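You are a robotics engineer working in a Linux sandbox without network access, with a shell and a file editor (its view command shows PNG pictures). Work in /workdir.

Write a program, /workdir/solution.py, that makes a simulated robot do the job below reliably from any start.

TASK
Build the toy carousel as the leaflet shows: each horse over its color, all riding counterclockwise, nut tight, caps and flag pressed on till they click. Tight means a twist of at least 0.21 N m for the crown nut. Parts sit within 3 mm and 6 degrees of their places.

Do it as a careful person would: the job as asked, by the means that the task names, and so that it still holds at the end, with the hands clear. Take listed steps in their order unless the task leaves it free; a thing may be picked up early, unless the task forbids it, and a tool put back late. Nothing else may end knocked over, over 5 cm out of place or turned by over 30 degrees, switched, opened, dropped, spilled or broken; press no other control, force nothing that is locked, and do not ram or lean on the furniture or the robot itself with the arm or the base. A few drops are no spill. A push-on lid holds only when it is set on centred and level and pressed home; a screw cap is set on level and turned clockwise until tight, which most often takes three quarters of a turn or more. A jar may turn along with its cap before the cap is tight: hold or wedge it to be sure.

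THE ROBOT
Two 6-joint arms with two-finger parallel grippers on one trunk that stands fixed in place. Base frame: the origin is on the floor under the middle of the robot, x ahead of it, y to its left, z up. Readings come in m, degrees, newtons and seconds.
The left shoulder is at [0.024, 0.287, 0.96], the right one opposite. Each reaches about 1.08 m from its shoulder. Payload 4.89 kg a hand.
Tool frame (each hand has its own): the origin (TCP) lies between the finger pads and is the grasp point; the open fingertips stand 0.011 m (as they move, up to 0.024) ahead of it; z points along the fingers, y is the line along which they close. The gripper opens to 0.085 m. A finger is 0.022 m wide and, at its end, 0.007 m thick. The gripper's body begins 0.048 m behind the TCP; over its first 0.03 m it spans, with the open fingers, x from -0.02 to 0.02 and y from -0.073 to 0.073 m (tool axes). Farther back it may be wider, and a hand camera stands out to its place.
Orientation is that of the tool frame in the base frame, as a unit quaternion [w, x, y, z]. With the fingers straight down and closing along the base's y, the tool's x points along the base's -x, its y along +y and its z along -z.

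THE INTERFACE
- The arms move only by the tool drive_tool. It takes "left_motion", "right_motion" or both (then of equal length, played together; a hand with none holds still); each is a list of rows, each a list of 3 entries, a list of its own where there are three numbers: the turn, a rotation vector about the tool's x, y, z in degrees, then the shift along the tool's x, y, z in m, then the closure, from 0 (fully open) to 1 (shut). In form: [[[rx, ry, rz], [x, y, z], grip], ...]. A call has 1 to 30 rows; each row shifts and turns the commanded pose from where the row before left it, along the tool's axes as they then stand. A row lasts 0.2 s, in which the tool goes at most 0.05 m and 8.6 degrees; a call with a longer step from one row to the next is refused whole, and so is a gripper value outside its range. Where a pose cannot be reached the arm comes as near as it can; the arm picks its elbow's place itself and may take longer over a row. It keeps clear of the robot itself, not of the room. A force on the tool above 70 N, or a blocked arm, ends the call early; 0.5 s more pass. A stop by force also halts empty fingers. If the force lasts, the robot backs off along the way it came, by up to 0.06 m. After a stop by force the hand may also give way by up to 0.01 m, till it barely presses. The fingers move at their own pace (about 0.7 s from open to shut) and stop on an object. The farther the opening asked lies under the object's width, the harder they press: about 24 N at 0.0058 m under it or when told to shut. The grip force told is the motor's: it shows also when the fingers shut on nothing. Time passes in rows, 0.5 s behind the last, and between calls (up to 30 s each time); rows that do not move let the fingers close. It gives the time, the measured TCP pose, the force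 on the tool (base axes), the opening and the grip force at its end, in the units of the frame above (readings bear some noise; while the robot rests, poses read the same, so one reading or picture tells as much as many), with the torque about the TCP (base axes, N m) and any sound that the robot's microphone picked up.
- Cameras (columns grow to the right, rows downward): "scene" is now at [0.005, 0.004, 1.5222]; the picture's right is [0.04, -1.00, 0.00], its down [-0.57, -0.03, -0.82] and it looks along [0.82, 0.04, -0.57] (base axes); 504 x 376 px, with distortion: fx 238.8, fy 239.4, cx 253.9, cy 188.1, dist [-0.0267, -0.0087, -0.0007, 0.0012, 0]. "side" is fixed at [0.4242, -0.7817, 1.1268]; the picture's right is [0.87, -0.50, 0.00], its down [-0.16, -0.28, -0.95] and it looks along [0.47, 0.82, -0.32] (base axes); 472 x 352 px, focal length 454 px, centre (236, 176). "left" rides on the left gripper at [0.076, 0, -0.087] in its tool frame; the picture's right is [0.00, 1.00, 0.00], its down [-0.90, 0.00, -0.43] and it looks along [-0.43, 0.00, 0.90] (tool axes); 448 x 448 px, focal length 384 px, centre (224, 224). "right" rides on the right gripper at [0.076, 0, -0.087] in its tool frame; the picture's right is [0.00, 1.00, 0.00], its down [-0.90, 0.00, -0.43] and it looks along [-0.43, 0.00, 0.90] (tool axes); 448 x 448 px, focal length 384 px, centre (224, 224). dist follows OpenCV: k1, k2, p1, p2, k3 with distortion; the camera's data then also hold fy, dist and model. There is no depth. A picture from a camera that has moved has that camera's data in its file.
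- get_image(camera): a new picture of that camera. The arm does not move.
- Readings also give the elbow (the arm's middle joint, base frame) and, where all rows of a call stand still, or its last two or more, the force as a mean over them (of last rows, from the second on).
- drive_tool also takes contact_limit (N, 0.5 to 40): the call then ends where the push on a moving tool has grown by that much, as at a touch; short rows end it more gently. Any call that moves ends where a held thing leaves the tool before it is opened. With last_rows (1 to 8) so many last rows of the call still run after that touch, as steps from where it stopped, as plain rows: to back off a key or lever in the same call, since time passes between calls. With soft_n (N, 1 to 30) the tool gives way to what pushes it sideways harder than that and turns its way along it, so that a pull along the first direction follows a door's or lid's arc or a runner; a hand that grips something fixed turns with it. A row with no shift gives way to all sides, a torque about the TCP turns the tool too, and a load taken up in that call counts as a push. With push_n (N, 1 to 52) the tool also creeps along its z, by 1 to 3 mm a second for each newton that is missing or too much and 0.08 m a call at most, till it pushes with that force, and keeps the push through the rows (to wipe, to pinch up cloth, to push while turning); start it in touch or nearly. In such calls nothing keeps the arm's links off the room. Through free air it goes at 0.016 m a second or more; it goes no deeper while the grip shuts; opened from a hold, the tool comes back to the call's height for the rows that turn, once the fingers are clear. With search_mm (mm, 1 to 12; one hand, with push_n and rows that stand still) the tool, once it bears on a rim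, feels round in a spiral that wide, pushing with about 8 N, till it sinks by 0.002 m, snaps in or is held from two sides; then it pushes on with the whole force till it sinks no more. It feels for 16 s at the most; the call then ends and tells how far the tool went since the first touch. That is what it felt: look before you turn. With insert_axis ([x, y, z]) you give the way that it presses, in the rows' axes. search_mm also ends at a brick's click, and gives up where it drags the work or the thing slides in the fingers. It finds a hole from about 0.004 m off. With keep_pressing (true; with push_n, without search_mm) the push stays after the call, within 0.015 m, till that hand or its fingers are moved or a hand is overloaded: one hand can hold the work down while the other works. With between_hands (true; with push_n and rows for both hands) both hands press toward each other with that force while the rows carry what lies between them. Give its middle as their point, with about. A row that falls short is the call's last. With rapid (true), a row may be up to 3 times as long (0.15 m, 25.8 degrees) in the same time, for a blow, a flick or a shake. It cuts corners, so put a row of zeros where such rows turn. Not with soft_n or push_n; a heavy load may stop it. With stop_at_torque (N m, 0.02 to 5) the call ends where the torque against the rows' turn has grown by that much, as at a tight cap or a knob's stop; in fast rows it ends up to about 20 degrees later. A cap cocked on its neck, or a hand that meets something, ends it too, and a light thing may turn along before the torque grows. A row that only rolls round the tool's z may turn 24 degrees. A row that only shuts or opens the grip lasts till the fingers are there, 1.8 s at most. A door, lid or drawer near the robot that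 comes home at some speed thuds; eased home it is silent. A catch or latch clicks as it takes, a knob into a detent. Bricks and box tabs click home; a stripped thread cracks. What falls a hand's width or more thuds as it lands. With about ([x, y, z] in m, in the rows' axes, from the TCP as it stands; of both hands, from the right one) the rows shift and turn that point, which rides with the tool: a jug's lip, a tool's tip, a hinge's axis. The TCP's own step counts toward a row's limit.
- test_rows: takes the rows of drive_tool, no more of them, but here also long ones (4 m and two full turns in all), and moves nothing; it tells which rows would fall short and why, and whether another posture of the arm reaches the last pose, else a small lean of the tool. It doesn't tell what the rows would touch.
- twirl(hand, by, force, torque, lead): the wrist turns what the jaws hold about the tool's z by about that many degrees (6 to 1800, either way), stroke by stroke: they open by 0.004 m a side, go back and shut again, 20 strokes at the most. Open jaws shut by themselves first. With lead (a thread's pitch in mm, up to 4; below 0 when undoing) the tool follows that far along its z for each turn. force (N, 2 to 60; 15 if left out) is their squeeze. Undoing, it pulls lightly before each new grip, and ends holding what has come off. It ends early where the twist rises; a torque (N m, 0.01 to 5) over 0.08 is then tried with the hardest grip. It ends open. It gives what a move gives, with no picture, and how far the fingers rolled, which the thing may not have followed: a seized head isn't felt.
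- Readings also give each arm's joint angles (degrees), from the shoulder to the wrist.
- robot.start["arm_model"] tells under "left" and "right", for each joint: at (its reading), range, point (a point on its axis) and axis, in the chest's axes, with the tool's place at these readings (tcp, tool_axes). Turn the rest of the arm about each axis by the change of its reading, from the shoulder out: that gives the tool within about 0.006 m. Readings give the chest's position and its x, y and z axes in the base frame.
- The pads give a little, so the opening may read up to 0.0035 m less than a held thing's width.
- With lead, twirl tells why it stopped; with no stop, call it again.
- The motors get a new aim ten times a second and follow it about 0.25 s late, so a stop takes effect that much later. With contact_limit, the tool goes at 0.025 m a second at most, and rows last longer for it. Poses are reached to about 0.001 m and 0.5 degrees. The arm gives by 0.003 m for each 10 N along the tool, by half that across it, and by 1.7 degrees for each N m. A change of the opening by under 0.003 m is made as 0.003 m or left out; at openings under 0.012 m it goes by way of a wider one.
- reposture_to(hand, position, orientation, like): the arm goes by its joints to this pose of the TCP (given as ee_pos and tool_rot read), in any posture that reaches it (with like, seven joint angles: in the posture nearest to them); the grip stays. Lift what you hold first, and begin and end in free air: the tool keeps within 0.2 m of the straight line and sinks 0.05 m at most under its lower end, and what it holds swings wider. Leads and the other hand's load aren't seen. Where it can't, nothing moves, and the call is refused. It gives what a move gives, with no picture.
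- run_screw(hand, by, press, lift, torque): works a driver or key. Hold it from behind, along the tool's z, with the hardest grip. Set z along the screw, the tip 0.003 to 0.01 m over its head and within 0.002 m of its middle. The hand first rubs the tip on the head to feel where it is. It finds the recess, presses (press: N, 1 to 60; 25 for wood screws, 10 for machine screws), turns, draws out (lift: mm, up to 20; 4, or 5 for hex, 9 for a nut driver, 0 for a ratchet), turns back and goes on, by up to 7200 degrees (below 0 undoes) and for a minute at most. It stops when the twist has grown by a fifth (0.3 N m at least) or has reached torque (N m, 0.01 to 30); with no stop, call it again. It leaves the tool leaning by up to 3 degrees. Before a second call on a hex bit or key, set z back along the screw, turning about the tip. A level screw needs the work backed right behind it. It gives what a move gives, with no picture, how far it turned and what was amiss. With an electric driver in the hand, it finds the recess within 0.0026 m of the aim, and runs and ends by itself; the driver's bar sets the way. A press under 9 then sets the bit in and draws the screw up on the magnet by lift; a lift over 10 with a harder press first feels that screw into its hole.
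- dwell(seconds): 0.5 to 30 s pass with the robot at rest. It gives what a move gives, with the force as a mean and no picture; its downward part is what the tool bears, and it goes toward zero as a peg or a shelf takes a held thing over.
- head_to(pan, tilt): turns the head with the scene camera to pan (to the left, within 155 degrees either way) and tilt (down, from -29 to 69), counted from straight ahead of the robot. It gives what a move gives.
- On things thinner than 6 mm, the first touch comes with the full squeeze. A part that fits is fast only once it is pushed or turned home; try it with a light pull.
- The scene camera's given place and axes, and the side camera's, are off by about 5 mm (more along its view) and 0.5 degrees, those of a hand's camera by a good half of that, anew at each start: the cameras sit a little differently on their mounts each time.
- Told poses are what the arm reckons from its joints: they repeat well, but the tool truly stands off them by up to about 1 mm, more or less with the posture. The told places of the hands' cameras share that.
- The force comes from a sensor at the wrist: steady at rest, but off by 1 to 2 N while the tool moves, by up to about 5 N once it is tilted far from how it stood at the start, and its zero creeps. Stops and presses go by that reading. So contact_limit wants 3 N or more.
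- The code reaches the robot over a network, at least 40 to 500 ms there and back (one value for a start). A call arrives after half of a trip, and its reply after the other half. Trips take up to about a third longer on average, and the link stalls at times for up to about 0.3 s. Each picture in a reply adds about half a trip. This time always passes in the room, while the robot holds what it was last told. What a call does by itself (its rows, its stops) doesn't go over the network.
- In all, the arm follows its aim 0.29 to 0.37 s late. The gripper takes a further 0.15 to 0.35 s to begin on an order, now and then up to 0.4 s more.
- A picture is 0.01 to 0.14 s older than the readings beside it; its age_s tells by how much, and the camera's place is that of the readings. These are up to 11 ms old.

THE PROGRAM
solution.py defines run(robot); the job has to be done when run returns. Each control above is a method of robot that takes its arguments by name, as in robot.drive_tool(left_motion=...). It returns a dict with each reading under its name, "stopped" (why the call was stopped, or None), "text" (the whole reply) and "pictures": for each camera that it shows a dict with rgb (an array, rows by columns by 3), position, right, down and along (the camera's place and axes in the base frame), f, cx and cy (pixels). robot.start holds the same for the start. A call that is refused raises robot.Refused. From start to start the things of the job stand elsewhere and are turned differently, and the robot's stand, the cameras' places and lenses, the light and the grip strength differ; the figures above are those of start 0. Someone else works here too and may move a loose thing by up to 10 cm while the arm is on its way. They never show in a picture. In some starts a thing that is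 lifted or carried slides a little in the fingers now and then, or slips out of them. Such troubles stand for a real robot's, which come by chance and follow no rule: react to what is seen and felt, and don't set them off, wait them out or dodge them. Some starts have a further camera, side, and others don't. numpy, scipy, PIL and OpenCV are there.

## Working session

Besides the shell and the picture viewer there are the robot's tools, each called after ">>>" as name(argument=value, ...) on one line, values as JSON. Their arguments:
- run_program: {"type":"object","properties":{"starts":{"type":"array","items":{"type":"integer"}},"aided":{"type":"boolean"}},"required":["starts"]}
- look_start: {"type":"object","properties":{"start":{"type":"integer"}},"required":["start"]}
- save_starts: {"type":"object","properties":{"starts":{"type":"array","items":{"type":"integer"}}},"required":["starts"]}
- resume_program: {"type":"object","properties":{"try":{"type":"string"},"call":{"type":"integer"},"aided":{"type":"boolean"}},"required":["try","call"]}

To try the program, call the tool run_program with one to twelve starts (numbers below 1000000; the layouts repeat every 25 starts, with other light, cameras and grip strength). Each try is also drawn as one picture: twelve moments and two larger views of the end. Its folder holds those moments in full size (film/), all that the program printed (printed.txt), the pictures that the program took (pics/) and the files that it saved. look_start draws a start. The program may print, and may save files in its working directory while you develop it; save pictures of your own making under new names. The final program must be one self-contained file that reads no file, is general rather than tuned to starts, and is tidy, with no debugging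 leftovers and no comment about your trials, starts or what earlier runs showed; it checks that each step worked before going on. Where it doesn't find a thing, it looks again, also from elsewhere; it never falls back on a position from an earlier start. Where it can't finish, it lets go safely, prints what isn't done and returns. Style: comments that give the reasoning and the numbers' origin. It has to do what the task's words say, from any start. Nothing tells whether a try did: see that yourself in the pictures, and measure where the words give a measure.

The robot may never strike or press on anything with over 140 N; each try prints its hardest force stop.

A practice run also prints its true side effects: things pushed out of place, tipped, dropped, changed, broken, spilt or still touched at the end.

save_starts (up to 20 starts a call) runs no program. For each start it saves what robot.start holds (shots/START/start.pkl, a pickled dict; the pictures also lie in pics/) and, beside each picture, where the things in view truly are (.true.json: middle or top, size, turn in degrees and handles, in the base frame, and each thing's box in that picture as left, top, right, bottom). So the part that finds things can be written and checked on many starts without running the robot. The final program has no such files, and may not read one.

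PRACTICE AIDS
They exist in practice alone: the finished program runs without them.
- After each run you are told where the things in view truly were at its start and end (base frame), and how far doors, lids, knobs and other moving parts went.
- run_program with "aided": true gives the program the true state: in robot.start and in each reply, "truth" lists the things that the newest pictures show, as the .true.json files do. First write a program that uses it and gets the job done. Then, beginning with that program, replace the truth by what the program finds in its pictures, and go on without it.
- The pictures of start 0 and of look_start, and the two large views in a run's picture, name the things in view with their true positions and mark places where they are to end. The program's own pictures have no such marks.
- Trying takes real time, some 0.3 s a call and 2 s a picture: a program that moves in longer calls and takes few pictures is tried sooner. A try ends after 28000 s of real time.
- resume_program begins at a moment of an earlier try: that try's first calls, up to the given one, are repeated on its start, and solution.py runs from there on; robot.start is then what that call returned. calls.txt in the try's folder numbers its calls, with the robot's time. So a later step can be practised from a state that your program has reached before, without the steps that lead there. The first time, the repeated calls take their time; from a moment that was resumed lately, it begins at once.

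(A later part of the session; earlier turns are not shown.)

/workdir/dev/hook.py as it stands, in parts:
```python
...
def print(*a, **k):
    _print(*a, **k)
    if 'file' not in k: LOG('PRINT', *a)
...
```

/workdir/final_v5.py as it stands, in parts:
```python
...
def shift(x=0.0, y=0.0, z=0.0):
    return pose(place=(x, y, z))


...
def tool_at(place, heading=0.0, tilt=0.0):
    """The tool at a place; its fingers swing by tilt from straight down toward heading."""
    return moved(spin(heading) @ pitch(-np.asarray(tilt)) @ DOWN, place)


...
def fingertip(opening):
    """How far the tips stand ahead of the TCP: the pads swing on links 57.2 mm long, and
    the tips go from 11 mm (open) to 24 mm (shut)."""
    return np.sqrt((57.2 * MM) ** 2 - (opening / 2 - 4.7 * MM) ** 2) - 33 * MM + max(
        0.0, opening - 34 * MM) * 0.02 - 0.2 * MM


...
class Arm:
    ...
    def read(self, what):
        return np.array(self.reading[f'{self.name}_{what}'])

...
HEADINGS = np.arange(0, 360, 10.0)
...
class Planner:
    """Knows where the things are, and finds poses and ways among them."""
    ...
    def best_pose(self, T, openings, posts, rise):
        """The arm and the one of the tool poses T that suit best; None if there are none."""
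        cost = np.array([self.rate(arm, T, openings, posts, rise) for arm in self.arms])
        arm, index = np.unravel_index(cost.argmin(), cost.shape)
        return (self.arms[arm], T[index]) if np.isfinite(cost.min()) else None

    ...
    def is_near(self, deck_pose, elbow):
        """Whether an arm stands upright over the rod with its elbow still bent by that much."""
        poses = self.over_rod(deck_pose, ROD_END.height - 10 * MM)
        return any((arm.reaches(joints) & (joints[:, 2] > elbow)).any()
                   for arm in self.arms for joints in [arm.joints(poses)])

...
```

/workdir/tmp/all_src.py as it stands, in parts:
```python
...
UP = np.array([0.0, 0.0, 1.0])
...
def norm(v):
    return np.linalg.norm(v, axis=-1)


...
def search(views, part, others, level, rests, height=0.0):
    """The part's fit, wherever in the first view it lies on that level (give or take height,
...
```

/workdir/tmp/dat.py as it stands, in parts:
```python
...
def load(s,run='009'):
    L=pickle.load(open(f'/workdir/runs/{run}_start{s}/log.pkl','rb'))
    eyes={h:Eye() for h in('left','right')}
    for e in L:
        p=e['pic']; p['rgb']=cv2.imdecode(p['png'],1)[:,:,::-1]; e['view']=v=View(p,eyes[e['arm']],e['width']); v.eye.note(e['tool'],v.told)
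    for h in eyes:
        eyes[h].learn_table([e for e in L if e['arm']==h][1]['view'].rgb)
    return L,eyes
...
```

```bash
cd /workdir; sed -n 1,293p src/b_shapes.py
```

```text
# ---------------------------------------------------------------------------------------
# The kit. All figures here are millimetres, measured on the parts with the hand cameras.
# A part's frame has its origin under the middle of its bore and z up along the bore.
# ---------------------------------------------------------------------------------------

class Turned:
    """A solid of revolution. Each (r, z, colour) starts a stretch of its outline, which
    runs outward along the bottom, up the side and inward along the top."""

    def __init__(self, outline, at=(0, 0, 0)):
        self.rz = np.array([p[:2] for p in outline], float) * MM
        self.colours = [p[2] for p in outline[:-1]]
        self.at = np.array(at, float) * MM

    def hits(self, eye, rays):
        """For each ray from eye: how far it goes to each stretch (inf where it misses)."""
        eye = eye - self.at
        (r0, z0), (dr, dz) = self.rz[:-1].T, np.diff(self.rz, axis=0).T
        flat, climb = rays[:, :2], rays[:, 2:]
        a, b, c = (flat ** 2).sum(1)[:, None], (flat @ eye[:2])[:, None], eye[:2] @ eye[:2]
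        # On a cone's face, dz * radius equals u + v * distance: a quadratic.
        u, v = r0 * dz + dr * (eye[2] - z0), dr * climb
        root = dz ** 2 * (b * b - a * c) + a * u * u - 2 * b * u * v + c * v * v
        far = np.full(root.shape, np.inf)
        with np.errstate(all='ignore'):
            for sign in (1, -1):
                t = (u * v - dz ** 2 * b + sign * dz * np.sqrt(root)) / (dz ** 2 * a - v * v)
                r, z = np.sqrt(a * t * t + 2 * b * t + c) - r0, eye[2] + t * climb - z0
                along = (r * dr + z * dz) / (dr ** 2 + dz ** 2)
                on = (t > 0) & (along >= 0) & (along <= 1) & (abs(r * dz - z * dr) < 1e-9)
                far = np.where(on & (t < far), t, far)
        return far

    def edges(self, eye, spacing):
        """Points on the lines that may show as edges from eye, with their directions."""
        eye = eye - self.at
        step = np.diff(self.rz, axis=0)
        out = unit(step[:, ::-1] * (1, -1))
        reach, toward = norm(eye[:2]), np.arctan2(eye[1], eye[0])
        points, directions = [], []
        for i, (r, z) in enumerate(self.rz):
            if r == 0:
                continue
            count = int(np.clip(2 * np.pi * r / spacing, 12, 120))
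            a = np.arange(count) * 2 * np.pi / count
            sides = [k for k in (i - 1, i) if 0 <= k < len(step)]
            faces = [out[k, 0] * (reach * np.cos(a - toward) - r) + out[k, 1] * (eye[2] - z) > 0
                     for k in sides]
            plain = len(sides) == 2 and self.colours[i - 1] == self.colours[i]
            a = a[faces[0] ^ faces[1] if plain else faces[0] | faces[-1]]
            points.append(np.c_[r * np.cos(a), r * np.sin(a), z + 0 * a])
            directions.append(np.c_[-np.sin(a), np.cos(a), 0 * a])
        for (r, z), (dr, dz), (nr, nz) in zip(self.rz, step, out):
            cosine = (r * nr - nz * (eye[2] - z)) / (nr * reach) if nr > 0.01 else 2
            if abs(cosine) < 1:
                count = int(np.hypot(dr, dz) / spacing) + 1
                s = (np.arange(count)[:, None] + 0.5) / count
                for a in (toward + np.arccos(cosine), toward - np.arccos(cosine)):
                    way = np.array([dr * np.cos(a), dr * np.sin(a), dz])
                    points.append((r * np.cos(a), r * np.sin(a), z) + s * way)
                    directions.append(unit(way) + 0 * s)
        return np.vstack(points) + self.at, np.vstack(directions)

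    def corners(self):
        a = np.radians(np.arange(0, 360, 22.5))
        return np.vstack([np.c_[r * np.cos(a), r * np.sin(a), z + 0 * a]
                          for r, z in self.rz if r > 0]) + self.at


class Plate:
    """An outline in x and z, drawn out between two values of y."""

    def __init__(self, outline, y, colour):
        self.xz = np.array(outline, float) * MM
        self.y = np.array(y, float) * MM
        self.colours = [colour]

    def hits(self, eye, rays):
        start, step = self.xz - eye[::2], np.roll(self.xz, -1, 0) - self.xz
        x, y, z = rays.T[:, :, None]
        with np.errstate(all='ignore'):
            # Seen along y, a ray crosses the outline at t. Between the two faces it is
            # inside after an odd number of crossings (counted from its far end).
            across = x * step[:, 1] - z * step[:, 0]
            t = (start[:, 0] * step[:, 1] - start[:, 1] * step[:, 0]) / across
            along = (start[:, 0] * z - start[:, 1] * x) / across
            first, last = np.sort((self.y - eye[1]) / y, axis=1).T[:, :, None]
            first = np.maximum(first, 0)
            crossed = (along >= 0) & (along < 1) & (t > first)
            far = np.where(crossed, t, np.inf).min(1, keepdims=True)
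            far = np.where(crossed.sum(1, keepdims=True) % 2, first, far)
        return np.where(far < last, far, np.inf)

    def edges(self, eye, spacing):
        front, back = self.corners().reshape(2, -1, 3)
        starts = np.vstack([front, back, front])
        steps = np.vstack([np.roll(front, -1, 0), np.roll(back, -1, 0), back]) - starts
        counts = (norm(steps) / spacing).astype(int) + 1
        line = np.repeat(np.arange(len(steps)), counts)
        s = np.concatenate([(np.arange(n) + 0.5) / n for n in counts])
        return starts[line] + s[:, None] * steps[line], unit(steps)[line]

    def corners(self):
        return np.vstack([np.insert(self.xz, 1, y, axis=1) for y in self.y])


def box(x, y, z, colour):
    return Plate([(x[0], z[0]), (x[1], z[0]), (x[1], z[1]), (x[0], z[1])], y, colour)


class Shape:
    """Solids for the cameras, and balls that cover them for keeping clear. The heart is the
    height of the patch of colour that it is found by, if that isn't at its middle."""

    def __init__(self, solids, balls=None, is_round=False, heart=None):
        self.solids, self.is_round = solids, is_round
        self.balls = None if balls is None else np.vstack(balls) * MM
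        self.corners = np.vstack([s.corners() for s in solids])
        self.middle = (self.corners.min(0) + self.corners.max(0)) / 2
        self.heart = self.middle if heart is None else heart * MM * UP
        self.radius = norm(self.corners - self.middle).max() * 1.03
        self.height = self.corners[:, 2].max()
        self.colours = [c for s in solids for c in s.colours]


def ring_of_balls(r, z, radius, count):
    a = np.arange(count) * 2 * np.pi / count
    return np.c_[r * np.cos(a), r * np.sin(a), z + 0 * a, radius + 0 * a]


# The discs in their order round the deck, counterclockwise from the deck's -y.
COLOURS = ('pink', 'blue', 'yellow', 'green', 'white')
SEATS = {c: spin(72 * k - 90) @ shift(72 * MM) for k, c in enumerate(COLOURS)}
RACK_HOLES = [shift(48 * MM * k, 0, 5 * MM) for k in range(-2, 3)]
DECK_TOP = 30 * MM
ROD_OUTLINE = [(3.75, 189, 'gold'), (2.9, 189, 'gold'), (2.9, 204, 'gold'), (2.1, 206, 'gold'),
               (0, 206, None)]

# The leaflet's steps in their order. For each kind of part: the height of its seat, how far
# above the seat it first meets its pin or hole, and how far above it stops when it is only
# set on (caps and flag are then pressed home, the nut is screwed down).
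STEPS = {
    'column': (30, 176, 0),
    'pole': (10, 20, 0),
    'horse': (44, 54.5, 0),
    'cap': (109, 9.5, 2),
    'canopy': (124, 71, 0),
    'nut': (179.4, 26.6, 7.5),
    'flag': (196.3, 9.7, 2),
}


def seat_of(kind, disc):
    """A part's place in the deck's frame, over a disc or (None) on the rod. A quarter turn
    from the outward direction makes a horse ride counterclockwise."""
    return shift(z=STEPS[kind][0] * MM) @ (SEATS[disc] @ spin(90) if disc else shift())


DECK = Shape(
    [Turned([(105.6, 0, 'red'), (105.6, 8, 'red'), (103.6, 10, 'red'), (100, 10, 'wood'),
             (100, 28.3, 'wood'), (98.2, 30, 'wood'), (3.75, 30, 'gold'), *ROD_OUTLINE])]
    + [Turned([(18.9, 0, c), (4.05, 0, 'dark'), (0, 0, None)], SEATS[c][:3, 3] / MM + 30.2 * UP)
       for c in COLOURS],
    [ring_of_balls(90, 16, 16, 24)], is_round=True, heart=28)
ROD_END = Shape([Turned([(3.75, 165, 'gold'), *ROD_OUTLINE])], is_round=True)
RACK = Shape(
    [box((-115, 115), (-22, 22), (0, 23.8), 'wood')]
    + [Turned([(4.85, 0, 'dark'), (0, 0, None)], (48 * k, 0, 23.9)) for k in range(-2, 3)],
    [chain((-104, y, 12), (104, y, 12), 12, 15) for y in (-11, 11)])
COLUMN = Shape(
    [Turned([(0, 0, 'dark'), (4.4, 0, 'cream'), (18.3, 0, 'cream'), (19.1, 0.8, 'cream'),
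             (19.1, 8, 'red'), (19.1, 17, 'cream'), (19.1, 48, 'red'), (19.1, 57, 'cream'),
             (19.1, 88, 'red'), (19.1, 97, 'cream'), (19.1, 104.2, 'cream'),
             (18.3, 105, 'cream'), (4.4, 105, 'dark'), (0, 105, None)])],
    [chain((0, 0, 19), (0, 0, 86), 19, 6)], is_round=True)
POLE = Shape(
    [Turned([(0, 0, 'gold'), (3.8, 0, 'gold'), (3.8, 41, 'gold'), (7.15, 41, 'gold'),
             (7.15, 53.2, 'gold'), (3.8, 53.2, 'gold'), (3.8, 104.4, 'gold'),
             (2.5, 108.5, 'gold'), (0, 108.5, None)])],
    [chain((0, 0, 4), (0, 0, 105), 4, 18), chain((0, 0, 45), (0, 0, 49), 7.2, 2)],
    is_round=True)
CAP = Shape(
    [Turned([(0, 0, 'dark'), (4, 0, 'red'), (8.6, 0, 'red'), (8.85, 12, 'red'),
             (8.35, 13.8, 'red'), (6.4, 15.7, 'red'), (3.75, 16.5, 'red'), (0, 16.5, None)])],
    [[(0, 0, 8.3, 8.9)]], is_round=True)
CANOPY = Shape(
    [Turned([(104.4, 0, 'stripes'), (104.4, 13.4, 'stripes'), (60, 25.6, 'stripes'),
             (14.85, 41.4, 'blue'), (14.85, 55.4, 'blue'), (4.4, 55.4, 'dark'), (0, 55.4, None)])],
    [ring_of_balls(97, 8, 8, 40), ring_of_balls(60, 14, 12, 16), [(0, 0, 41, 15)]],
    is_round=True, heart=50)
NUT = Shape(
    [Turned([(0, 0, 'dark'), (4.05, 0, 'gold'), (10, 0, 'gold'), (10, 2.5, 'gold'),
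             (13.5, 2.5, 'gold'), (13.5, 12.6, 'gold'), (4.05, 12.6, 'dark'), (0, 12.6, None)])],
    [ring_of_balls(7.5, 6.3, 6.3, 8)], is_round=True)
FLAG = Shape(
    [Turned([(0, 0, 'dark'), (3.1, 0, 'blue'), (9.5, 0, 'blue'), (9.5, 12.7, 'blue'),
             (8.3, 14.8, 'blue'), (5.3, 16.6, 'blue'), (1.05, 16.6, 'gold'),
             (1.05, 43.3, 'gold'), (0, 43.3, None)]),
     Plate([(0.5, 27.3), (25.8, 34.8), (0.5, 41.7)], (-0.4, 0.4), 'gold')],
    [[(0, 0, 8.5, 9.5)], chain((0, 0, 20), (0, 0, 42), 2, 7), chain((4, 0, 31), (24, 0, 35), 2, 5),
     chain((4, 0, 39), (18, 0, 36), 2, 4)], heart=9)


def horse_shape(colour):
    """The horse looks along its x axis."""
    body = [(-28.6, 0), (-20.2, 0), (-16.9, 12), (-10.9, 20), (11.3, 20), (16.3, 11.8), (18.5, 0),
            (26.8, 0), (24.8, 15.3), (26.7, 32.3), (24.5, 43.3), (26.4, 45.2), (34.8, 42.5),
            (37.1, 46.3), (37.5, 48.8), (25.1, 59.6), (22.2, 65.3), (19.2, 59.3), (13.1, 53.1),
            (8.4, 39.3), (-17.9, 39.3), (-20.7, 38.4), (-26.2, 32.4), (-24.4, 15.7)]
    tail = [(-24.1, 35.6), (-31, 36.1), (-33.7, 34.3), (-36.5, 26.4), (-33.8, 15), (-29.7, 28.5)]
    mane = [(8.6, 41.3), (6.8, 43.4), (10, 54.2), (15.2, 60.8), (19.6, 60.7), (12.8, 53.4)]
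    return Shape(
        [Plate(body, (-7.85, 7.85), colour), Plate(tail, (-3.45, 3.45), 'brown'),
         Plate(mane, (-3.45, 3.45), 'brown'), box((-9.9, 8.1), (-8, 8), (26.5, 38.8), 'gold'),
         Turned([(4.7, 0, 'dark'), (0, 0, None)], (0, 0, 39.4))],
        [chain((-28, 0, 30), (20, 0, 32), 8, 7), chain((16, 0, 50), (22, 0, 60), 8, 2),
         [(31, 0, 49, 8)], chain((-23, 0, 8), (-19, 0, 19), 8, 2),
         chain((22, 0, 8), (19, 0, 19), 8, 2)])


class Part:
    """One thing on the table, with what is known of it."""

    def __init__(self, kind, shape, colour, name=None):
        self.kind, self.shape, self.colour, self.name = kind, shape, colour, name or kind
        self.pose = None        # where it was last seen
        self.lost = True        # it isn't there, or hasn't been seen yet
        self.fallen = False     # it may lie in any way
        self.on = None          # the rack or the deck, if that carries it
        self.disc = None        # the colour that it stands over, or is on its way to
        self.fast = False       # it has clicked, or is tight
        self.clicks = 0         # how many clicks had been heard before it was put on
        self.tries = 0          # how often it was taken anew, or else pressed or turned
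        self.stops = 0          # how often it was set down on the table
        self.nudges = 0         # how often it was pushed free, or set right

    def middle(self):
        return put(self.pose, self.shape.middle[None])[0]

    def posts(self, T=None):
        """Upright cylinders (x, y, top, radius), standing on the table, that cover it."""
        T = self.pose if T is None else T
        if self.shape.is_round and is_upright(T):
            rz = self.shape.solids[0].rz
            rz = np.vstack([np.linspace(a, b, 2 + int(min(abs(b - a)) / (2 * MM)))
                            for a, b in zip(rz, rz[1:])])
            rz = np.unique(rz, axis=0)
            rz = rz[(rz[:, None] <= rz).all(2).sum(1) == 1]
            return np.c_[put(T, rz[:, 1:] * UP), rz[:, 0]]
        balls = self.shape.balls
        return np.c_[put(T, balls[:, :3]) + balls[:, 3:] * UP, balls[:, 3]]


def make_kit():
    """All parts, the big ones first: once found, they aren't mistaken for smaller ones."""
    return ([Part('deck', DECK, 'wood'), Part('canopy', CANOPY, 'blue'), Part('rack', RACK, 'wood'),
             Part('column', COLUMN, 'cream')]
            + [Part('horse', horse_shape(c), c, c + ' horse') for c in COLOURS]
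            + [Part('pole', POLE, 'gold') for _ in COLOURS]
            + [Part('flag', FLAG, 'blue'), Part('nut', NUT, 'gold')]
            + [Part('cap', CAP, 'red') for _ in COLOURS])


def trace(start, rays, bodies):
    """The colour that each ray meets first on the bodies, given as (shape, pose), and how far
    it goes till then."""
    colour, distance = np.full(len(rays), '', 'U8'), np.full(len(rays), np.inf)
    for shape, T in bodies:
        eye, local = (start - T[:3, 3]) @ T[:3, :3], rays @ T[:3, :3]
        to_middle = shape.middle - eye
        near = np.flatnonzero(to_middle @ to_middle - (local @ to_middle) ** 2 < shape.radius ** 2)
        if len(near):
            far = np.hstack([solid.hits(eye, local[near]) for solid in shape.solids])
            nearer = far.min(1) < distance[near]
            near, far = near[nearer], far[nearer]
            distance[near], colour[near] = far.min(1), np.array(shape.colours)[far.argmin(1)]
    return colour, distance


def clearance(centres, radii, posts):
    """The least gap between a set of balls (... x n x 3) and the posts. As the posts reach
    down to the table, what is clear in one pose is also clear anywhere straight above it."""
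    gap = np.full(centres.shape[:-1], 0.1)
    for x, y, top, radius in posts:
        above = centres[..., 2] - top
        near = above < radii + 0.03
        aside = np.hypot(centres[..., 0][near] - x, centres[..., 1][near] - y) - radius
        above = above[near]
        away = np.where(above > 0, np.hypot(np.maximum(aside, 0), above), aside)
        gap[near] = np.minimum(gap[near], away)
    return (gap - radii).min(-1)
```

```bash
cd /workdir; cat runs/046_start166/printed.txt; ls runs/046_start166/pics | wc -l; grep -c "SWING" runs/045_*/dev.txt; grep "SWING.*False" runs/0*/dev.txt | tail -30; cat tmp/pics.py; sed -n 255,414p src/d_sight.py
```

```text
Trouble: the pole slipped out of the fingers
Trouble: the pole is not where it was
Trouble: the pole is not where it was
Trouble: the fingers missed the pole
Trouble: the pole is not where it was
Trouble: the pole is not where it was
Trouble: the pole is not where it was
Trouble: the fingers missed the pole
Trouble: the pole is not where it was
Trouble: the pole is not where it was
Trouble: the pole is not where it was
Trouble: the pole is not where it was
Giving up: the pole is not where it was
Not done: pole (1 of 5).
Not done: horse (5 of 5).
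Not done: cap (5 of 5).
Not done: canopy (1 of 1).
Not done: nut (1 of 1).
Not done: flag (1 of 1).
302
runs/045_start146/dev.txt:5
runs/045_start147/dev.txt:5
runs/045_start148/dev.txt:5
runs/045_start149/dev.txt:5
runs/045_start150/dev.txt:5
runs/045_start151/dev.txt:5
runs/045_start152/dev.txt:5
runs/045_start153/dev.txt:5
runs/045_start154/dev.txt:5
runs/045_start155/dev.txt:5
runs/045_start156/dev.txt:6
runs/045_start157/dev.txt:5
import cv2, glob, sys, numpy as np
run, a, b = sys.argv[1], int(sys.argv[2]), int(sys.argv[3]); w = int(sys.argv[4]) if len(sys.argv) > 4 else 4
fs = [f for f in sorted(glob.glob(f'/workdir/runs/{run}/pics/*t.png')) if a <= int(f.split('/')[-1].split('_')[0]) <= b]
ims = []
for f in fs:
    im = cv2.imread(f); cv2.putText(im, f.split('/')[-1][:5], (3, 18), 0, 0.6, (0, 0, 255), 2); ims.append(im)
while len(ims) % w: ims.append(ims[0] * 0)
cv2.imwrite('/workdir/tmp/a.png', np.vstack([np.hstack(ims[i:i + w]) for i in range(0, len(ims), w)]))
    """What is uncertain in the pose T of a part that lies still."""
    free = freedom((0, 0, 8 * has_heading(part, T)), (place, place, height))
    if part.kind == 'flag' and not is_upright(T):
        free[:3, 0] = 20 * T[:3, 2]                     # it rolls
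    if part.kind == 'pole' and not is_upright(T):
        free[:3, 1] = 2.5 * np.cross(T[:3, 2], UP)      # it seesaws on its collar
    return free


def stray_blobs(view, part, others, level):
    """The middles of patches in the part's colour that nothing known accounts for and that
    are big enough, largest first."""
    own = shows_as([part.colour])[0]
    mask = (view.odds @ own)[::2, ::2] > 0.55
    pixels = np.argwhere(mask)[:, ::-1] * 2.0
    for off in ((0, 0), (3, 3), (3, -3), (-3, 3), (-3, -3)):
        colour, _ = view.trace(pixels + off, [*others, (view.fingers, view.tool)])
        pixels = pixels[(colour != 'finger') & (shows_as(colour) @ own == 0)]
    mask = np.zeros(mask.shape, np.uint8)
    mask[tuple((pixels.T[::-1] / 2).astype(int))] = 1
    mask = cv2.morphologyEx(mask, cv2.MORPH_OPEN, np.ones((2, 2), np.uint8))
    _, _, stats, middles = cv2.connectedComponentsWithStats(mask)
    middles, area = middles[1:] * 2, stats[1:, 4] * 4
    size = part.shape.radius * view.focal / norm(view.on_level(middles, level) - view.camera[:3, 3])
    fits = (area > 0.04 * size ** 2) & (area < 6 * size ** 2) & (size > 7)
    return middles[fits][np.argsort(-area[fits])]


class Patch:
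    """The piece of a view round a point, with how much each of a part's colours would explain
    there that isn't explained yet. The part's heart may be off the point by leeway."""

    def __init__(self, view, part, others, point, leeway):
        self.view, self.shape = view, part.shape
        self.middle, distance = view.project(point), norm(point - view.camera[:3, 3])
        radius = 1.2 * part.shape.radius * view.focal / distance
        step = max(radius / 22, 1)
        reach = np.round(np.array([radius, radius + leeway * view.focal / distance]) / step) * step
        self.inner, self.wide = (grid(self.middle - r, self.middle + r, step) for r in reach)
        colour, depth = view.trace(self.wide, [*others, (view.fingers, view.tool)])
        odds = view.sample(view.odds, self.wide)
        known = (odds * shows_as(colour.ravel()).reshape(odds.shape)).sum(-1)
        seen = view.inside(self.wide) & (depth > distance - leeway)
        self.gains = {c: np.float32(seen * (odds @ shows_as([c])[0] - known))
                      for c in {'dark', *part.shape.colours}}
        # A bore keeps the part's hue, but is a good deal darker than the rest of it.
        light = np.log(view.sample(view.rgb, self.wide).max(-1) + 6)
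        own = np.maximum(self.gains[part.colour], 0)
        shade = np.clip(np.average(light, weights=own ** 2 + 1e-9) - light, 0, 0.7)
        self.gains['dark'] += np.float32(6 * shade * (own + np.maximum(self.gains['dark'], 0)))

    def match(self, T):
        """The part is drawn once at T and slid to where it explains the most. Gives how much
        that is, also as a share of the drawing, and the pixel of its heart."""
        drawn, _ = self.view.trace(self.inner, [(self.shape, T)])
        score = sum(cv2.matchTemplate(gain, np.float32(drawn == c), cv2.TM_CCORR)
                    for c, gain in self.gains.items())
        by = self.wide[np.unravel_index(score.argmax(), score.shape)] - self.inner[0, 0]
        return score.max(), score.max() / max((drawn != '').sum(), 1), self.middle + by


def turned(part, rest):
    """A way to lie, at all headings."""
    return spin(np.arange(0, 360 if has_heading(part, rest) else 1, 15)) @ rest


def attitudes(part):
    """All ways for a part to be turned, so close that a fit finds the true one from the next."""
    step = 15 if part.shape.is_round else 30
    return np.concatenate([turned(part, pitch(tilt) @ spin(roll)) for tilt in range(0, 181, step)
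                           for roll in range(0, 360 if tilt % 180 else 1, step)
                           if roll == 0 or not part.shape.is_round])


def distinct(part, scored, count):
    """The best few of some (score, pose) pairs that are turned 12 degrees or more apart."""
    poses, axes = [], slice(0 if has_heading(part, shift()) else 2, 3)
    for _, T in sorted(scored, key=lambda pair: -pair[0]):
        if len(poses) < count and all((T * U)[:3, axes].sum(0).min() < 0.978 for U in poses):
            poses.append(T)
    return poses


def guesses(view, part, others, blob, level, ways, count):
    """The likeliest poses near a blob for a part that lies on a level in one of these ways."""
    shape, scored = part.shape, []
    patch = Patch(view, part, others, view.on_level(blob, level + shape.heart[2]),
                  0.7 * shape.radius)
    for T in ways:
        T = set_down(shape, T, level * UP)
        heart = put(T, shape.heart[None])[0]
        score, filled, pixel = patch.match(moved(T, view.on_level(blob, heart[2]) - heart))
        if filled > 0.25:
            scored.append((score, moved(T, view.on_level(pixel, heart[2]) - heart)))
    return distinct(part, scored, count)


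def tumbled(views, part, others, point):
    """The best fit near a point for a part that may be propped up in any way. Each attitude
    is matched in each view, and placed where the lines of sight to its matches cross."""
    def matches(T):
        return zip(*(patch.match(T) for patch in patches))

    def crossing(T, scores, rays, eyes):
        across = np.eye(3) - rays[:, :, None] * rays[:, None]
        by = np.linalg.solve(across.sum(0) + 1e-3 * np.eye(3), (across @ eyes).sum(0))
        miss = np.linalg.norm(across @ (eyes - by)) / (0.25 * shape.radius)
        return scores.sum() / (1 + miss ** 2), moved(T, by[:, 0])

    shape, scored = part.shape, []
    patches = [Patch(view, part, others, point, 0.7 * shape.radius + 0.02) for view in views]
    eyes = np.array([view.camera[:3, 3] - point for view in views])[..., None]
    # Something of the part's colour in the background may mislead one view out of three.
    choices = [slice(None)] + [[0, 1], [0, 2], [1, 2]] * (len(views) == 3)
    for T in attitudes(part):
        T = moved(T, point - put(T, shape.heart[None])[0])
        scores, _, pixels = map(np.array, matches(T))
        rays = np.array([view.rays(pixel) for view, pixel in zip(views, pixels)])
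        scored += [crossing(T, scores[used], rays[used], eyes[used]) for used in choices]
    fits = [Fit(views, shape, T, others, freedom((10, 10, 10), (4, 4, 4)), 16)
            for T in distinct(part, scored, 12)]
    # A cap's outline is much the same however it lies, so the colours inside it count most.
    return max(fits, key=lambda fit: fit.agreement * sum(next(matches(fit.pose))) ** 3)


def search(views, part, others, level, rests, height=0.0):
    """The part's fit, wherever in the first view it lies on that level (give or take height,
    in mm); None if it doesn't show. The deck is big enough to be told by a part of it."""
    support, shown = (0.45, 0.3) if part.kind == 'deck' else (0.55, 0.62)
    for blob in stray_blobs(views[0], part, others, level)[:6]:
        fits = [Fit(views, part.shape, T, others, slack(part, T, 4 + height, height),
                    16 if height else 6)
                for rest in rests for T in guesses(views[0], part, others, blob, level,
                                                   turned(part, rest), 2 + 4 // len(rests))]
        fits = [f for f in fits
                if f.support > support and f.support * f.share > shown and f.ground > 0.45]
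        if fits:
            return max(fits, key=lambda f: f.agreement)
    return None


def calibrate(eye, views, T):
    """Finds the camera's error on its mount, and the deck's pose (guess: T), that agree with
    views from several sides. Gives that pose and the support in the worst view. The mount
    is said to be off by about 3 mm and 0.3 degrees."""
    def error(x):
        return pose(x[:3] * 0.3, x[3:6] * 3 * MM)

    def deck(x):
        return nudged(T, np.r_[0, 0, x[6] * 5, x[7:] * 10], T[:3, 3])

    def misses(x):
        return np.concatenate([o.misses(deck(x), o.view.told @ error(x)) for o in outlines])

    x = np.r_[turn_of(eye.error) / 0.3, eye.error[:3, 3] / (3 * MM), np.zeros(4)]
    for reach in (16, 10, 6, 4, 2.5, 2.5):
        outlines = [Outline(view, DECK, deck(x), [], reach) for view in views]
        x = solve(misses, x, max(reach / 4, 0.5), np.concatenate([o.weights() for o in outlines]))
        eye.error = error(x)
    return deck(x), min(o.support(deck(x))[0] for o in outlines)
```

```bash
cd /workdir; cat > tmp/reach.py <<'E'
import pickle,sys
exec(open('/workdir/final_v5.py').read())
class R: start=pickle.load(open('/workdir/shots/12/start.pkl','rb')); Refused=Exception
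w=Planner(R)
for y in (0,0.1,0.2):
    out=[]
    for el in (12,15,20,25,30,35,40,45,50):
        x=1.0
        while not w.is_near(shift(x,y,0.74),el): x-=0.002
        out.append((el,round(x,3)))
    x=1.05
    while True:
        T=tool_at((x,y,0.74+0.1275),HEADINGS)@shift(z=-fingertip(0))
        if w.best_pose(T,(0.0,),np.zeros((0,4)),0.03): break
        x-=0.002
    print(y,out,'cap upright',round(x,3))
E
python tmp/reach.py
```

```text
0 [(12, 0.84), (15, 0.836), (20, 0.83), (25, 0.822), (30, 0.812), (35, 0.8), (40, 0.786), (45, 0.77), (50, 0.754)] cap upright 0.854
0.1 [(12, 0.886), (15, 0.882), (20, 0.876), (25, 0.868), (30, 0.86), (35, 0.848), (40, 0.836), (45, 0.82), (50, 0.804)] cap upright 0.898
0.2 [(12, 0.918), (15, 0.914), (20, 0.908), (25, 0.902), (30, 0.892), (35, 0.882), (40, 0.87), (45, 0.856), (50, 0.84)] cap upright 0.93
```

```bash
cd /workdir; cat > tmp/ptilt.py <<'E'
import glob,re,pickle,numpy as np
def states(d):
    f=open(d+'/states.pkl','rb');S={}
    while True:
        try: s=pickle.load(f)
        except Exception: return S
        S[s['n']]=s
for f in sorted(glob.glob('/workdir/runs/0[2-4]*/dev.txt')):
    L=open(f).read().split('\n'); d=f[:-8]; S=None
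    for i,l in enumerate(L):
        if 'PRESS' in l:
            m=next((re.search(r'look#(\d+)',k) for k in L[i+1:i+6] if 'look#' in k),None)
            if not m: continue
            S=S or states(d); p=S[int(m[1])]['pic']
            z=0.903*np.array(p['along'])-0.43*np.array(p['down'])
            seg=[]
            for k in L[i+1:]:
                if re.search('PRESS|PLAN|END|TRUE UP|SWING',k): break
                seg.append(k)
            push=[k for k in seg if ' push ' in k]
            print(d[14:],l.split('PRESS')[1],'tilt %.0f'%np.degrees(np.arccos(-z[2]/np.linalg.norm(z))),len(push),'snap' if any('snap' in k or 'click' in k for k in seg) else 'NO', push[-1].split('F')[1] if push else '')
E
python tmp/ptilt.py | awk '{print}' | grep -v "flag tilt 0 .* snap" | tail -50; python tmp/ptilt.py | grep -c "flag tilt 0"
```

```text
020_start52  flag tilt 10 5 snap  [-3.7  0.8 17.1]
020_start54  flag tilt 10 4 snap  [-3.5 -0.9 14. ]
020_start55  flag tilt 10 2 snap  [-0.5 -2.4  6.6]
020_start56  flag tilt 10 3 snap  [-2.1  2.1 10.1]
020_start58  flag tilt 1 3 snap  [-1.3 -1.5 12.2]
021_start57  flag tilt 10 5 snap  [-0.6  1.8 17.5]
022_start62  flag tilt 10 4 snap  [-0.8  0.7 13.8]
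022_start63  flag tilt 15 6 snap  [ 2.9  1.2 15.4]
024_start65  flag tilt 10 5 snap  [-1.6 -6.5 18.2]
024_start70  flag tilt 20 4 snap  [-4.4 -3.5 13.8]
024_start73  flag tilt 10 5 snap  [-4.4 -0.9 17.5]
026_start97  cap@pink tilt 0 4 snap  [-0.3  0.1 15.6]
026_start97  flag tilt 0 0 NO 
027_start101  flag tilt 10 0 NO 
027_start104  flag tilt 10 5 snap  [-1.9 -4.5 15.1]
027_start106  flag tilt 10 4 snap  [-3.7 -1.9 14.5]
027_start107  flag tilt 10 3 snap  [-0.5  0.2  9.3]
027_start97  cap@pink tilt 1 4 snap  [-0.4 -0.1 16.1]
028_start105  flag tilt 10 7 snap  [-7.5  0.5 24.3]
029_start102  flag tilt 10 5 snap  [-3.2  2.3 16.3]
030_start112  flag tilt 10 5 snap  [-2.6  2.1 16.6]
030_start113  flag tilt 15 4 snap  [-3.4  1.9 11.5]
030_start115  flag tilt 10 5 snap  [-4.  -4.  16.8]
030_start116  flag tilt 1 2 snap  [-1.4  0.2  7.5]
030_start120  flag tilt 20 5 snap  [-3.2 -4.9 16. ]
031_start127  flag tilt 10 5 snap  [-2.2  2.2 17.4]
031_start129  flag tilt 10 4 snap  [-1.9 -1.6 12.8]
031_start130  flag tilt 10 5 snap  [-6.8 -5.2 18.5]
031_start131  flag tilt 10 4 snap  [ 1.2  0.6 14.1]
031_start132  flag tilt 10 4 snap  [-0.5  0.4 14.2]
045_start147  flag tilt 1 2 snap  [-0.1  0.7  6.4]
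045_start148  flag tilt 10 6 snap  [-9.2 -3.1 22.9]
045_start152  flag tilt 10 5 snap  [-2.2  1.7 16.7]
045_start154  flag tilt 10 5 snap  [-1.1 -0.8 16.3]
045_start155  cap@white tilt 0 4 snap  [ 0.7  0.4 14.5]
045_start155  flag tilt 10 4 snap  [-4.8 -0.3 13.6]
045_start156  cap@yellow tilt 10 4 snap  [-0.8  1.  15. ]
045_start156  flag tilt 10 7 snap  [-2.3  3.3 25.6]
045_start157  flag tilt 10 6 snap  [-0.7  0.9 19.9]
43
```

```bash
cd /workdir; ls runs/046_start166/pics | grep png | sed -n 40,90p | tr '\n' ' '; python tmp/pics.py 046_start166 133 160 4
```

```text
146_right.png 153_right.png 157_right.png 168_right.png 170_right.png 172_right.png 174_right.png 177_right.png 179_right.png 181_right.png 183_right.png 186_right.png 188_right.png 190_right.png 192_right.png 195_right.png 197_right.png 199_right.png 201_right.png 206_left.png 209_right.png 211_right.png 214_right.png 217_left.png 219_left.png 221_left.png 225_right.png 227_right.png 229_right.png 231_right.png 236_left.png 239_right.png 241_right.png 244_right.png 246_right.png 250_right.png 254_left.png 256_left.png 258_left.png 260_left.png 265_right.png 267_right.png 269_right.png 271_right.png 273_right.png 275_right.png 279_right.png 287_right.png 289_right.png 291_right.png 294_right.png 
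```

```bash
cd /workdir; python tmp/pics.py 046_start166 137 192 4; sed -n 125,160p runs/046_start166/calls.txt | cut -c1-200
```

```text
125 248.7 s drive_tool
126 249.9 s drive_tool
127 253.6 s drive_tool
128 253.7 s get_image
129 255.3 s drive_tool
130 258.0 s drive_tool
131 259.4 s drive_tool
132 262.8 s drive_tool
133 265.3 s dwell
134 266.8 s drive_tool
135 268.7 s drive_tool
136 270.4 s drive_tool
137 270.4 s get_image
138 273.3 s drive_tool
139 273.4 s get_image
140 276.4 s drive_tool
141 276.5 s get_image
142 281.1 s drive_tool
143 281.1 s get_image
144 289.5 s drive_tool
145 289.5 s get_image
146 293.9 s drive_tool
147 294.0 s get_image
148 297.0 s drive_tool
149 297.0 s get_image
150 301.6 s drive_tool
151 301.7 s get_image
152 309.1 s drive_tool
153 309.1 s get_image
154 312.1 s drive_tool
155 312.2 s get_image
156 316.8 s drive_tool
157 316.9 s get_image
158 321.7 s drive_tool
159 321.8 s get_image
160 326.0 s drive_tool
```

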